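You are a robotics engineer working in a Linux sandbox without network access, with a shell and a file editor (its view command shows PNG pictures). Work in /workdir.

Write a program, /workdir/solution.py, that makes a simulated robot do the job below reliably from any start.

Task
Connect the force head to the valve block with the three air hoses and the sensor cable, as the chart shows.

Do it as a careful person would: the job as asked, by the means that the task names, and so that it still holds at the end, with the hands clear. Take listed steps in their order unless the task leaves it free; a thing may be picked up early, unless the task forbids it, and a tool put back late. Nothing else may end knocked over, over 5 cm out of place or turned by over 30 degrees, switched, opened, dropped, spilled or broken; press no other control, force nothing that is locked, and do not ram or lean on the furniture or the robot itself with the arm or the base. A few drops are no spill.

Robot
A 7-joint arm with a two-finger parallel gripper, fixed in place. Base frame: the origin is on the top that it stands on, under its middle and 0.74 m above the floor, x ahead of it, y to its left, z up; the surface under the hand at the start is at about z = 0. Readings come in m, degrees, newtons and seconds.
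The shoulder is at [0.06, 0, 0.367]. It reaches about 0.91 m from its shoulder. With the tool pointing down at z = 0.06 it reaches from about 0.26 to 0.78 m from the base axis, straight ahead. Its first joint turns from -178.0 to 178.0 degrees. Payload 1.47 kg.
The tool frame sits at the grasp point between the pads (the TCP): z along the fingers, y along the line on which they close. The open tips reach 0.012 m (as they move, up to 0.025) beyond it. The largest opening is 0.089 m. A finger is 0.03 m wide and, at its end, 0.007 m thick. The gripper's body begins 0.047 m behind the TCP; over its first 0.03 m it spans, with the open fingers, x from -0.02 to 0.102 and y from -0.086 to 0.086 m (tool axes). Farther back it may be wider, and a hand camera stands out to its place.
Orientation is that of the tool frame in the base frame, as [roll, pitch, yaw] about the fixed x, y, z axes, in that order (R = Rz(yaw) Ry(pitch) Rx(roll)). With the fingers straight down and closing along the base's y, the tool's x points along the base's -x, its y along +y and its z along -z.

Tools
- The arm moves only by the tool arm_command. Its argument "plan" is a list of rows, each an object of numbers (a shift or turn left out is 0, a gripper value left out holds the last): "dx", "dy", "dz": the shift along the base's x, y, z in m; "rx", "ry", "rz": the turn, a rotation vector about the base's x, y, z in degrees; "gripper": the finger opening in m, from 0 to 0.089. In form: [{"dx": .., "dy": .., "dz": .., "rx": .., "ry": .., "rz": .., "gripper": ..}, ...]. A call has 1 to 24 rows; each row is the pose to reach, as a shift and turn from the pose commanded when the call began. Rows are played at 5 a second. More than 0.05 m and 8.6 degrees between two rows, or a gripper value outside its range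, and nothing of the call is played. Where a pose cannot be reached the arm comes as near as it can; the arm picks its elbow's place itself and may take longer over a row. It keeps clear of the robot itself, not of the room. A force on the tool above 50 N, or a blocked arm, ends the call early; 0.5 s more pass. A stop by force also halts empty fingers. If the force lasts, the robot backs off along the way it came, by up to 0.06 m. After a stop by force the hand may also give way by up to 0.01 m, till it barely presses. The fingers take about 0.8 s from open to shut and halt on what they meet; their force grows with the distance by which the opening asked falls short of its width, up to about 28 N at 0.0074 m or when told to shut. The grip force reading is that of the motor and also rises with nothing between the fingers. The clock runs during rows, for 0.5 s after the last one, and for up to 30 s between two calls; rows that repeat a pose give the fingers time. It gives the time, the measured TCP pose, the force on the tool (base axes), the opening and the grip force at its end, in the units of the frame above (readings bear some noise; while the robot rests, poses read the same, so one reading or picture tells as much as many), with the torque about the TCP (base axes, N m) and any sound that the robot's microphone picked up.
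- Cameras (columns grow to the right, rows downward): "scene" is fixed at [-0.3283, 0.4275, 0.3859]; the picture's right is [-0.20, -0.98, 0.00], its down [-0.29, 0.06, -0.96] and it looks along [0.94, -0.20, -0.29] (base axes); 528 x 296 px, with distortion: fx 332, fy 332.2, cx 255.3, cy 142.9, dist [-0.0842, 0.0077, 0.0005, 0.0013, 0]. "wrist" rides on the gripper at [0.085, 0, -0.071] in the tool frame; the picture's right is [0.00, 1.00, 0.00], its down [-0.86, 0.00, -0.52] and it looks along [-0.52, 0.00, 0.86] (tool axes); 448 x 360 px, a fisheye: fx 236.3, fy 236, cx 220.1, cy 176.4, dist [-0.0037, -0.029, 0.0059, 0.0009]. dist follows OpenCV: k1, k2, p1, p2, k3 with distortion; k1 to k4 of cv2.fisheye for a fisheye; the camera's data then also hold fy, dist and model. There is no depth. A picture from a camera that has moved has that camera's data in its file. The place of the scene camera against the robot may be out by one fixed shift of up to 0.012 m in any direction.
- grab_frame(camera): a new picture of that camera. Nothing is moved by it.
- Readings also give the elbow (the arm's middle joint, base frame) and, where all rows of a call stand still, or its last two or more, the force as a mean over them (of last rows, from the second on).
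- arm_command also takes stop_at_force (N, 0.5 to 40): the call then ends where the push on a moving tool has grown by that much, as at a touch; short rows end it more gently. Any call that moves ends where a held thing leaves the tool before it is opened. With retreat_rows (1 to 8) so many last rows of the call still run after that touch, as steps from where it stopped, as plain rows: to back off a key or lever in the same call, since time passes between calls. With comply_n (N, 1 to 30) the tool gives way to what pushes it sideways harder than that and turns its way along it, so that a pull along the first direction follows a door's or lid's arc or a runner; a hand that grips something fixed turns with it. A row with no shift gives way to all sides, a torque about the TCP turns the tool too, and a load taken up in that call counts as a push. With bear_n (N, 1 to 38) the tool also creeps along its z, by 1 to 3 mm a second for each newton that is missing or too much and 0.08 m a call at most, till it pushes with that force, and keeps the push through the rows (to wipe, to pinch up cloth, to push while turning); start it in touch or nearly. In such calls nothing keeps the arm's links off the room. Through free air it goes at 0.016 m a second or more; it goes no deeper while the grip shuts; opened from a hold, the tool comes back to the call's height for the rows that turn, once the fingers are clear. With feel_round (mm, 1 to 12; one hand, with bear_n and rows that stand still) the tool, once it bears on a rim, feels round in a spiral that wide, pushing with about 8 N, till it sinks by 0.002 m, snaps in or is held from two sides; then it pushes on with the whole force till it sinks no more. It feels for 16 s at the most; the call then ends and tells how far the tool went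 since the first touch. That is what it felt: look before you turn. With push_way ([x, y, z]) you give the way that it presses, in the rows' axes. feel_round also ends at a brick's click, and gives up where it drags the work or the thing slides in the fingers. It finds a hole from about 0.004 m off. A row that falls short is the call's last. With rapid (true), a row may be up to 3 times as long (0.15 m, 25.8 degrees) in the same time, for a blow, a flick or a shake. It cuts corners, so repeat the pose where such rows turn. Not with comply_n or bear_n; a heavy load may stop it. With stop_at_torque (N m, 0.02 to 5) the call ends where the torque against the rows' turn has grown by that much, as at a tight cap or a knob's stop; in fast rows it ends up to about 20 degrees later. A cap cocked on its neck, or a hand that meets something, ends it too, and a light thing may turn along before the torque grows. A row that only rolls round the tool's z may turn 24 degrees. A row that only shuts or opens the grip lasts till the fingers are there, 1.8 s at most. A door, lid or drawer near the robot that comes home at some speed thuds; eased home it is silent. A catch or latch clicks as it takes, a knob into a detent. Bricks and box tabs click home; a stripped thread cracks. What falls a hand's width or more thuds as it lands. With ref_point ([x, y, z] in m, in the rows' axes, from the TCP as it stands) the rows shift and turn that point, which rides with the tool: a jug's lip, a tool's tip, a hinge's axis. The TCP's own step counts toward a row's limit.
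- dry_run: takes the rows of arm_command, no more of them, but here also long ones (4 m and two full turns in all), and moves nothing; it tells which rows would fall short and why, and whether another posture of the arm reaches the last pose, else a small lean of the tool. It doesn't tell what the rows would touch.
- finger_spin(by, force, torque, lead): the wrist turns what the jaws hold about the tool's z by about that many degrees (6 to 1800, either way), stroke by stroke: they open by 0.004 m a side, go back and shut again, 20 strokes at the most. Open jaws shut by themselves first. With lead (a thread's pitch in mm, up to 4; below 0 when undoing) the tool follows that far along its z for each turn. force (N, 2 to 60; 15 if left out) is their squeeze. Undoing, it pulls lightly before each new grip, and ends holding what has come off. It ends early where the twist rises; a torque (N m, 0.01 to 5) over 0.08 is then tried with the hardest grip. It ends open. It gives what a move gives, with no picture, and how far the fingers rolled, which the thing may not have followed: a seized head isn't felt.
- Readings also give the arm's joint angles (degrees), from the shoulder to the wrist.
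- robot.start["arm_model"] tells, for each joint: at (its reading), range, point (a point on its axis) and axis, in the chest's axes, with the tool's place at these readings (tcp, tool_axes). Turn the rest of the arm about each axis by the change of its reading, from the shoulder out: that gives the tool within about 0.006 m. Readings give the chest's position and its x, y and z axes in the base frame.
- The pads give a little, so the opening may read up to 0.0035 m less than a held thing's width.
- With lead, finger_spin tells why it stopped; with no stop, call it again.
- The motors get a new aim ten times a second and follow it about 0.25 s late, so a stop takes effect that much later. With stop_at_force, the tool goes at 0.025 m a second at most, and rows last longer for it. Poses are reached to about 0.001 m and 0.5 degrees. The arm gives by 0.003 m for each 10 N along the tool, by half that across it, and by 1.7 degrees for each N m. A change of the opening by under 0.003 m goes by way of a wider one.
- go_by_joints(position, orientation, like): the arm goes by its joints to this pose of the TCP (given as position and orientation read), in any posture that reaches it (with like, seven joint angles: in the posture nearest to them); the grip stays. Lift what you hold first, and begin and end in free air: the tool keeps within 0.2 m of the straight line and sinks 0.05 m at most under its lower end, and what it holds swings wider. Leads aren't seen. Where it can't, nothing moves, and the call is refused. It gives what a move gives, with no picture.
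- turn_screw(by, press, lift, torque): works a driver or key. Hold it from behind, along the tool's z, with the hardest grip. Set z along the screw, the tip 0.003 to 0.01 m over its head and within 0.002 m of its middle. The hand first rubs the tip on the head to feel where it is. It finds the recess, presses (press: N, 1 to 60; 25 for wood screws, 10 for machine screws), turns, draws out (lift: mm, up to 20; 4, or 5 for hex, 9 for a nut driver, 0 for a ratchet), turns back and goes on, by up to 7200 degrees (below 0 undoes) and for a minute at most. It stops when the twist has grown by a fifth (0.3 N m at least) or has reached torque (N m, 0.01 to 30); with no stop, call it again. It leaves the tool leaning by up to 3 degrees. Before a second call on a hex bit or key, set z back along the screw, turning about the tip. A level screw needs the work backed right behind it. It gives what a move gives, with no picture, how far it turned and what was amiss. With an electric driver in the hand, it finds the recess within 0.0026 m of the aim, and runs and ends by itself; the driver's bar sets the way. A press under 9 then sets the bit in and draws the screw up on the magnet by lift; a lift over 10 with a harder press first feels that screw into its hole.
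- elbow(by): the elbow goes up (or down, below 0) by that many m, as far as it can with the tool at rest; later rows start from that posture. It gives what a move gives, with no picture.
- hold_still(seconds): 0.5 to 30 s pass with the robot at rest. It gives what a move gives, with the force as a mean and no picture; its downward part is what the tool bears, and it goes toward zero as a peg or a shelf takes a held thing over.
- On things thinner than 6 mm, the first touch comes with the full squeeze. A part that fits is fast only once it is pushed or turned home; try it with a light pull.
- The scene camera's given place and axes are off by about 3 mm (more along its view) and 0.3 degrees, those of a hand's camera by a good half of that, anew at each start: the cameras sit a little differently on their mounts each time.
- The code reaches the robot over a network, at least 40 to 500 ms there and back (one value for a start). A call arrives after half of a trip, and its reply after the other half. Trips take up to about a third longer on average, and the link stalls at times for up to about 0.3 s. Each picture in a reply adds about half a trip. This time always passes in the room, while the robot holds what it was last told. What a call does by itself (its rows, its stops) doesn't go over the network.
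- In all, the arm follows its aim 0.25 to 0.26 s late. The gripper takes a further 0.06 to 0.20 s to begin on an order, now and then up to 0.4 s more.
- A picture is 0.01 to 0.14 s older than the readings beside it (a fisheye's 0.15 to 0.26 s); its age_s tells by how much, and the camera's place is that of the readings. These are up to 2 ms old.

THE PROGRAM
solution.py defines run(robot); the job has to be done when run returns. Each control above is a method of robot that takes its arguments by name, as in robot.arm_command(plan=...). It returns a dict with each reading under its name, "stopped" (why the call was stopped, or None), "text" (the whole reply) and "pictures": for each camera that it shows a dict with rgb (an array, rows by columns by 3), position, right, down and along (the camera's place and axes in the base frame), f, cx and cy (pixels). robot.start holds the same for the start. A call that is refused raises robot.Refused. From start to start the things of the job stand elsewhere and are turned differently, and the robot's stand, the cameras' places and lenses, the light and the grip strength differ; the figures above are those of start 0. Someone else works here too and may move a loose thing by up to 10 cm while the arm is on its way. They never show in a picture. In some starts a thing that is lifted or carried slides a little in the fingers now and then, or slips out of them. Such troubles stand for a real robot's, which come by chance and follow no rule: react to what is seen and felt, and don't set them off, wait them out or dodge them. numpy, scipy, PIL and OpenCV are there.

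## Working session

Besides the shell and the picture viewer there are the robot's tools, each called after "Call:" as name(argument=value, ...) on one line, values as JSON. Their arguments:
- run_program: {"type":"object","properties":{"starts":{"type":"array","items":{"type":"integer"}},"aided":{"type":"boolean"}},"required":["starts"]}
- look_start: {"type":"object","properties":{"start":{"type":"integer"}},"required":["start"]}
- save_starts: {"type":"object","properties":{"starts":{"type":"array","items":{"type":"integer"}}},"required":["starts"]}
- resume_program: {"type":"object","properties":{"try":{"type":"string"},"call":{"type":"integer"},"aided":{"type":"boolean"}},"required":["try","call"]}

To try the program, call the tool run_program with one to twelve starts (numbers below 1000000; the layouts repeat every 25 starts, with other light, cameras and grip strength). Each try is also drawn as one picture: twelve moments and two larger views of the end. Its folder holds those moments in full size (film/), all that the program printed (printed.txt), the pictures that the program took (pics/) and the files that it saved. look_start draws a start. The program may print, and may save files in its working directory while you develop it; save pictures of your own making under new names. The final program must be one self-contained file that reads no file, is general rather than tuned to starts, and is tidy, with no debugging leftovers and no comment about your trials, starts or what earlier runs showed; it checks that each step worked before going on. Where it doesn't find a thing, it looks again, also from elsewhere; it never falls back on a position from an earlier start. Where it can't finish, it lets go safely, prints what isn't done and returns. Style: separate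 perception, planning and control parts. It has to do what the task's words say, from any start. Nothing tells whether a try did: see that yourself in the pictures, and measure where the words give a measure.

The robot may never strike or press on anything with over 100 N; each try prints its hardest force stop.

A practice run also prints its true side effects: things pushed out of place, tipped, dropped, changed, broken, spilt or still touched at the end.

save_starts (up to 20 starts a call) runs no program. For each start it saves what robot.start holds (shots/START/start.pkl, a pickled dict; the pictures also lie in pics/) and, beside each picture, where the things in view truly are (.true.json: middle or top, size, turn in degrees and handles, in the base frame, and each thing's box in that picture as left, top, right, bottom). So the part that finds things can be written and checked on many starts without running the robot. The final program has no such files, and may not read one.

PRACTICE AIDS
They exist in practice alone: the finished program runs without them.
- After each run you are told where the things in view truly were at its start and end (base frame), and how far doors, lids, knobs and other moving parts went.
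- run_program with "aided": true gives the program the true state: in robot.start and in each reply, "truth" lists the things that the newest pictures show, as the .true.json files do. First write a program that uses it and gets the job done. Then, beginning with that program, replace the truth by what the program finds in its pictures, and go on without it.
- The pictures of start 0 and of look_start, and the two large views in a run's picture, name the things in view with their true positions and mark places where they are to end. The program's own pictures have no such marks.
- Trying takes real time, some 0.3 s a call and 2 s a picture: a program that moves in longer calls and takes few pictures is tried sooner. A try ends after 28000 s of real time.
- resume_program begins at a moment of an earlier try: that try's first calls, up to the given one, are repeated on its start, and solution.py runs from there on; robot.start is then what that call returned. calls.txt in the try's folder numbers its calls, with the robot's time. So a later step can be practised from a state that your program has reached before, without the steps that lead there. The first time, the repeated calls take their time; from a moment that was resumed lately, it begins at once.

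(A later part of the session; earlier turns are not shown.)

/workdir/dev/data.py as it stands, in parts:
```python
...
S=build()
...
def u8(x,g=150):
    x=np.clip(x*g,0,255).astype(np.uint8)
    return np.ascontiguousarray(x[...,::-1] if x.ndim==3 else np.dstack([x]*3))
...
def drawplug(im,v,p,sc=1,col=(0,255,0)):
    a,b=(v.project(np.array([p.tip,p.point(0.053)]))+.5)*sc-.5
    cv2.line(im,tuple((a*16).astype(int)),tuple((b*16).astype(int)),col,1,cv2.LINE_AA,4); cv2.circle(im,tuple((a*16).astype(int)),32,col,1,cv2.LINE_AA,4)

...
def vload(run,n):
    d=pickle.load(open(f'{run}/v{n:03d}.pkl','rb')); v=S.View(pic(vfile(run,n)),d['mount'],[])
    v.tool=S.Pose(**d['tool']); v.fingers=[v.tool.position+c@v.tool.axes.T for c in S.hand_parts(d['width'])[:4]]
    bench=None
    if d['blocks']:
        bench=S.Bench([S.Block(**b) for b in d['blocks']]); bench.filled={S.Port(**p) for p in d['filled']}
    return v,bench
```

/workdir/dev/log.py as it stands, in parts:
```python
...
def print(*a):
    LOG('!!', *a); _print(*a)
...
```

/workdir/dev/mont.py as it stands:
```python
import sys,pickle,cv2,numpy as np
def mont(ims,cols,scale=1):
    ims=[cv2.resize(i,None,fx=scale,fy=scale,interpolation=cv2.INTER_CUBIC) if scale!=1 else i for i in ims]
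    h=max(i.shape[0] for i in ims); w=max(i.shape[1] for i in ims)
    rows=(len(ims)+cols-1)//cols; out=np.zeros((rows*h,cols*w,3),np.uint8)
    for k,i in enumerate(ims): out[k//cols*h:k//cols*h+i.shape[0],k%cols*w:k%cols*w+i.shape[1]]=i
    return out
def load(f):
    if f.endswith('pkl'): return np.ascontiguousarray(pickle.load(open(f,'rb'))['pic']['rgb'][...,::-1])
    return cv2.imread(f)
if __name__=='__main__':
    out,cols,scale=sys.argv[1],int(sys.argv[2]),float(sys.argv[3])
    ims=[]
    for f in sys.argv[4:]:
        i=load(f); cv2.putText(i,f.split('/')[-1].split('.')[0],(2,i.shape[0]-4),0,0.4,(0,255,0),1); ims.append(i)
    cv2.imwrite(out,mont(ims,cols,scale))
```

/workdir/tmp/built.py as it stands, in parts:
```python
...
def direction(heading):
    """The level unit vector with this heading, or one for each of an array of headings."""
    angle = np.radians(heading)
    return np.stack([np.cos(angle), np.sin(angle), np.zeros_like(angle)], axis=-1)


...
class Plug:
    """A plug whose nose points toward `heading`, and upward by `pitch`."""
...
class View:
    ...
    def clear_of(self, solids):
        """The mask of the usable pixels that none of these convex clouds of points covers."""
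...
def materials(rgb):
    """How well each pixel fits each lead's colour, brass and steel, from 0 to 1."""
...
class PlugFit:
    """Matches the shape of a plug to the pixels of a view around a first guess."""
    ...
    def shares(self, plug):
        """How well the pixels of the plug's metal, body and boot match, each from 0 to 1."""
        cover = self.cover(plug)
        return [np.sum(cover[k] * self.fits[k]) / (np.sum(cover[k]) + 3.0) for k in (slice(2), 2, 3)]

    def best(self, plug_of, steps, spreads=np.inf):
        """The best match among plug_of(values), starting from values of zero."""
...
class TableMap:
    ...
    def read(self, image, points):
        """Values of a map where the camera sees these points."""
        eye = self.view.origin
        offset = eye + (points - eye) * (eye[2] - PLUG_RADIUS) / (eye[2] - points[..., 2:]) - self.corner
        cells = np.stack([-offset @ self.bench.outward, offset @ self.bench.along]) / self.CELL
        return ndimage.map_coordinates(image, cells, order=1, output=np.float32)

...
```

View /workdir/tmp/m.png

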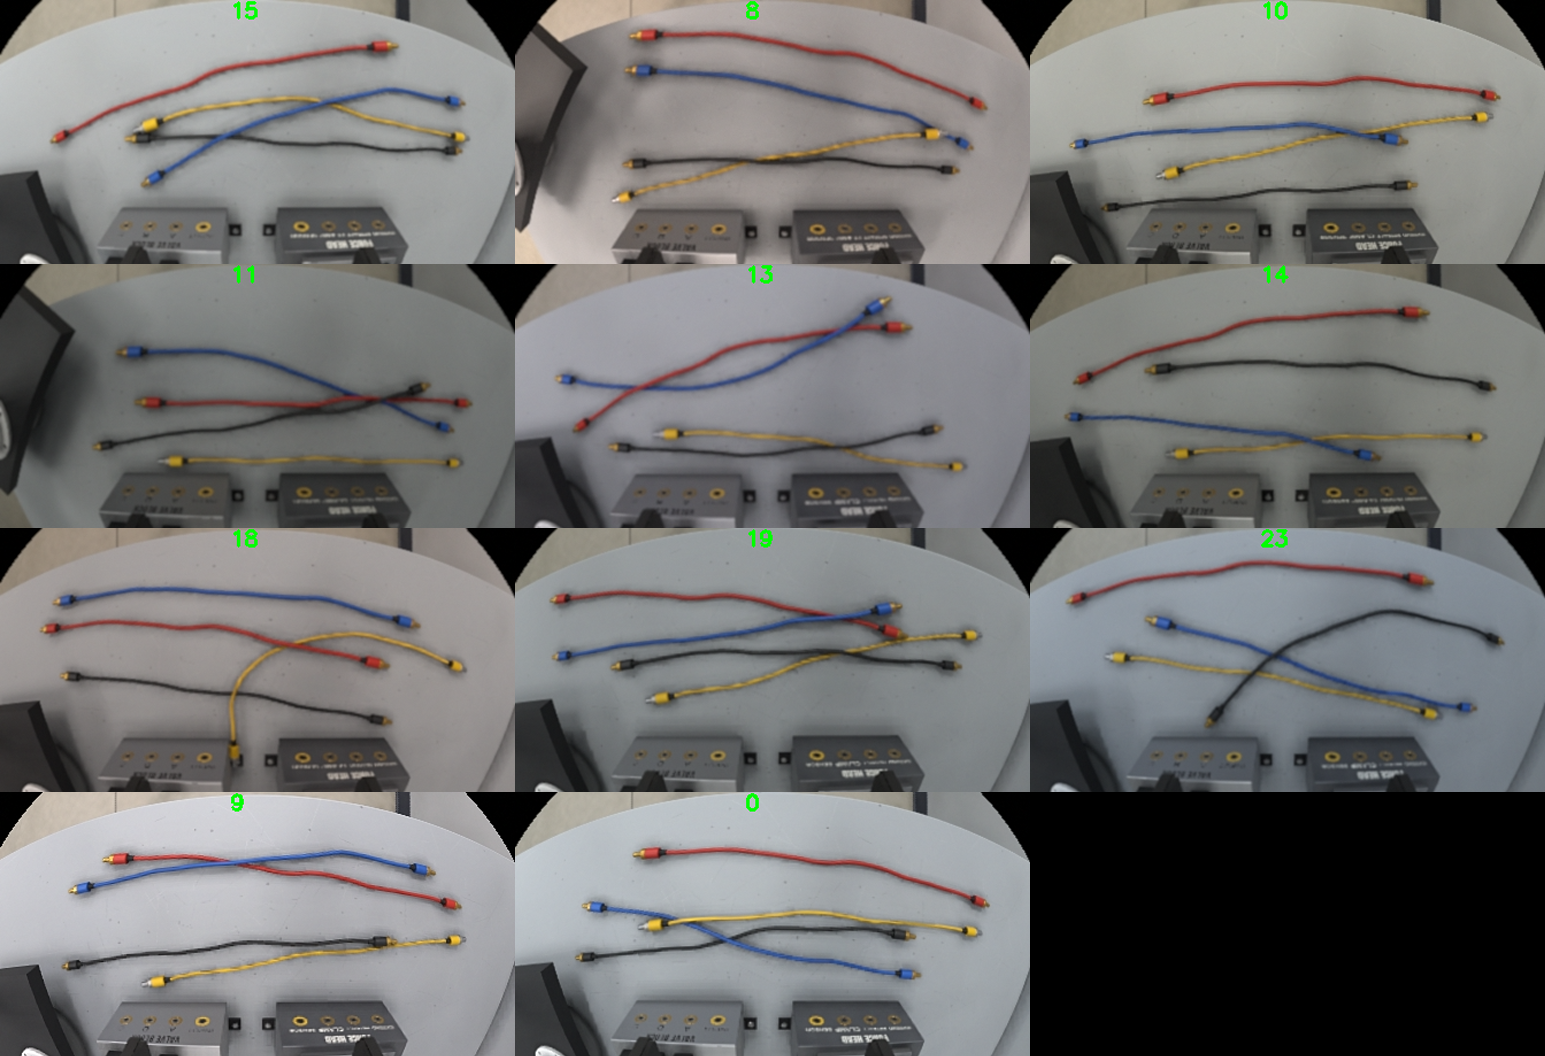

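```bash
cd /workdir && cat > dev/t_held.py <<'E'
from data import *
cases=[]
for run in sorted(glob.glob('/workdir/runs/011_start*')):
    L=open(run+'/log.txt').read().split('\n'); col=None
    for l in L:
        w=l.split()
        if len(w)>3 and w[2]=='plan': col=w[3]
        if len(w)>3 and w[2]=='held': cases.append((run,int(w[1][1:]),col))
ims=[]
for run,n,col in cases:
    v,b=vload(run,n); t=v.tool; ahead=S.direction(t.heading)
    exp=S.Plug(col,t.position+0.033*ahead-0.0186*S.UP,t.heading)
    fit=S.PlugFit(v,S.materials(v.rgb),v.clear_of(v.fingers),exp,0.045)
    sight=exp.middle-v.origin; sight/=np.linalg.norm(sight); way=ahead-(ahead@sight)*sight; way/=np.linalg.norm(way); aside=S.direction(t.heading+90)
    def moved(x,p=0):
        q=S.Plug(col,np.zeros(3),t.heading+x[2],p); q.tip=exp.middle+x[0]*way+x[1]*aside+S.BODY_MIDDLE*q.axis; return q
    a=fit.best(lambda x:moved(x),(0.002,0.001,2.),np.array([0.01,0.001,1.5]))
    c=fit.best(lambda x:moved(x,x[3]),(0.002,0.001,2.,5),np.array([0.01,0.001,1.5,8]))
    print(run[-8:],n,col,'fixed %.1f %.1f s%.2f | pitch %.1f tip %.1f s%.2f'%((a.tip-exp.tip)@way*1e3,(a.tip-exp.tip)@aside*1e3,a.score,c.pitch,(c.tip-exp.tip)@way*1e3,c.score),np.round(fit.shares(a),2))
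    im=cv2.resize(u8(v.rgb),None,fx=3,fy=3,interpolation=cv2.INTER_CUBIC); drawplug(im,v,exp,3)
    ims.append(im[330:800,540:780])
cv2.imwrite('/workdir/tmp/m.png',mont(ims[:14],7,0.9))
E
python dev/t_held.py
```

```text
1_start0 25 yellow fixed 0.9 -0.4 s0.55 | pitch -0.4 tip 0.8 s0.55 [0.52 0.93 0.78]
1_start0 38 yellow fixed 1.6 -0.5 s0.52 | pitch -2.5 tip 0.3 s0.53 [0.53 0.9  0.77]
1_start0 48 red fixed -0.5 -1.3 s0.49 | pitch -3.2 tip -1.8 s0.51 [0.76 0.81 0.72]
1_start0 61 red fixed 1.5 -0.9 s0.47 | pitch -3.6 tip -0.1 s0.49 [0.76 0.77 0.75]
1_start0 71 blue fixed -0.3 -1.0 s0.60 | pitch -2.1 tip -1.3 s0.61 [0.7  0.92 0.78]
1_start0 78 black fixed 0.5 -0.6 s0.71 | pitch 8.2 tip 2.8 s0.73 [0.76 0.98 0.84]
_start15 22 yellow fixed 0.1 -0.4 s0.55 | pitch 0.3 tip 0.3 s0.55 [0.51 0.94 0.71]
_start15 35 yellow fixed 1.9 -0.1 s0.53 | pitch -0.4 tip 1.7 s0.53 [0.52 0.93 0.73]
_start15 90 blue fixed 0.6 -0.4 s0.61 | pitch -1.3 tip 0.0 s0.62 [0.72 0.93 0.77]
_start15 103 black fixed 1.5 -0.2 s0.72 | pitch 4.3 tip 2.7 s0.72 [0.77 0.98 0.87]
1_start8 24 yellow fixed 1.4 0.5 s0.48 | pitch -1.8 tip 0.6 s0.48 [0.53 0.87 0.71]
1_start8 34 yellow fixed 0.7 0.0 s0.51 | pitch -0.6 tip 0.5 s0.51 [0.52 0.9  0.74]
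1_start8 38 red fixed 0.8 0.2 s0.45 | pitch -3.7 tip -0.8 s0.47 [0.76 0.77 0.71]
1_start8 42 red fixed 0.1 0.3 s0.53 | pitch -1.8 tip -0.6 s0.54 [0.84 0.83 0.69]
1_start8 46 blue fixed 0.4 0.3 s0.54 | pitch -2.6 tip -0.8 s0.55 [0.72 0.85 0.75]
1_start8 79 black fixed 2.4 0.3 s0.73 | pitch 10.2 tip 5.1 s0.78 [0.89 0.98 0.85]
1_start8 83 blue fixed 0.3 0.5 s0.58 | pitch -0.0 tip 0.2 s0.58 [0.82 0.87 0.77]
1_start9 25 yellow fixed 0.8 0.9 s0.52 | pitch -1.2 tip 0.2 s0.53 [0.53 0.88 0.82]
1_start9 32 yellow fixed -0.1 1.0 s0.54 | pitch -1.0 tip -0.5 s0.54 [0.53 0.89 0.79]
1_start9 36 red fixed 0.4 1.0 s0.45 | pitch -3.2 tip -1.1 s0.47 [0.74 0.77 0.77]
1_start9 46 red fixed 0.2 0.9 s0.52 | pitch -2.5 tip -0.8 s0.53 [0.79 0.78 0.78]
1_start9 53 blue fixed 1.6 0.9 s0.59 | pitch -2.3 tip 0.6 s0.61 [0.74 0.89 0.79]
```

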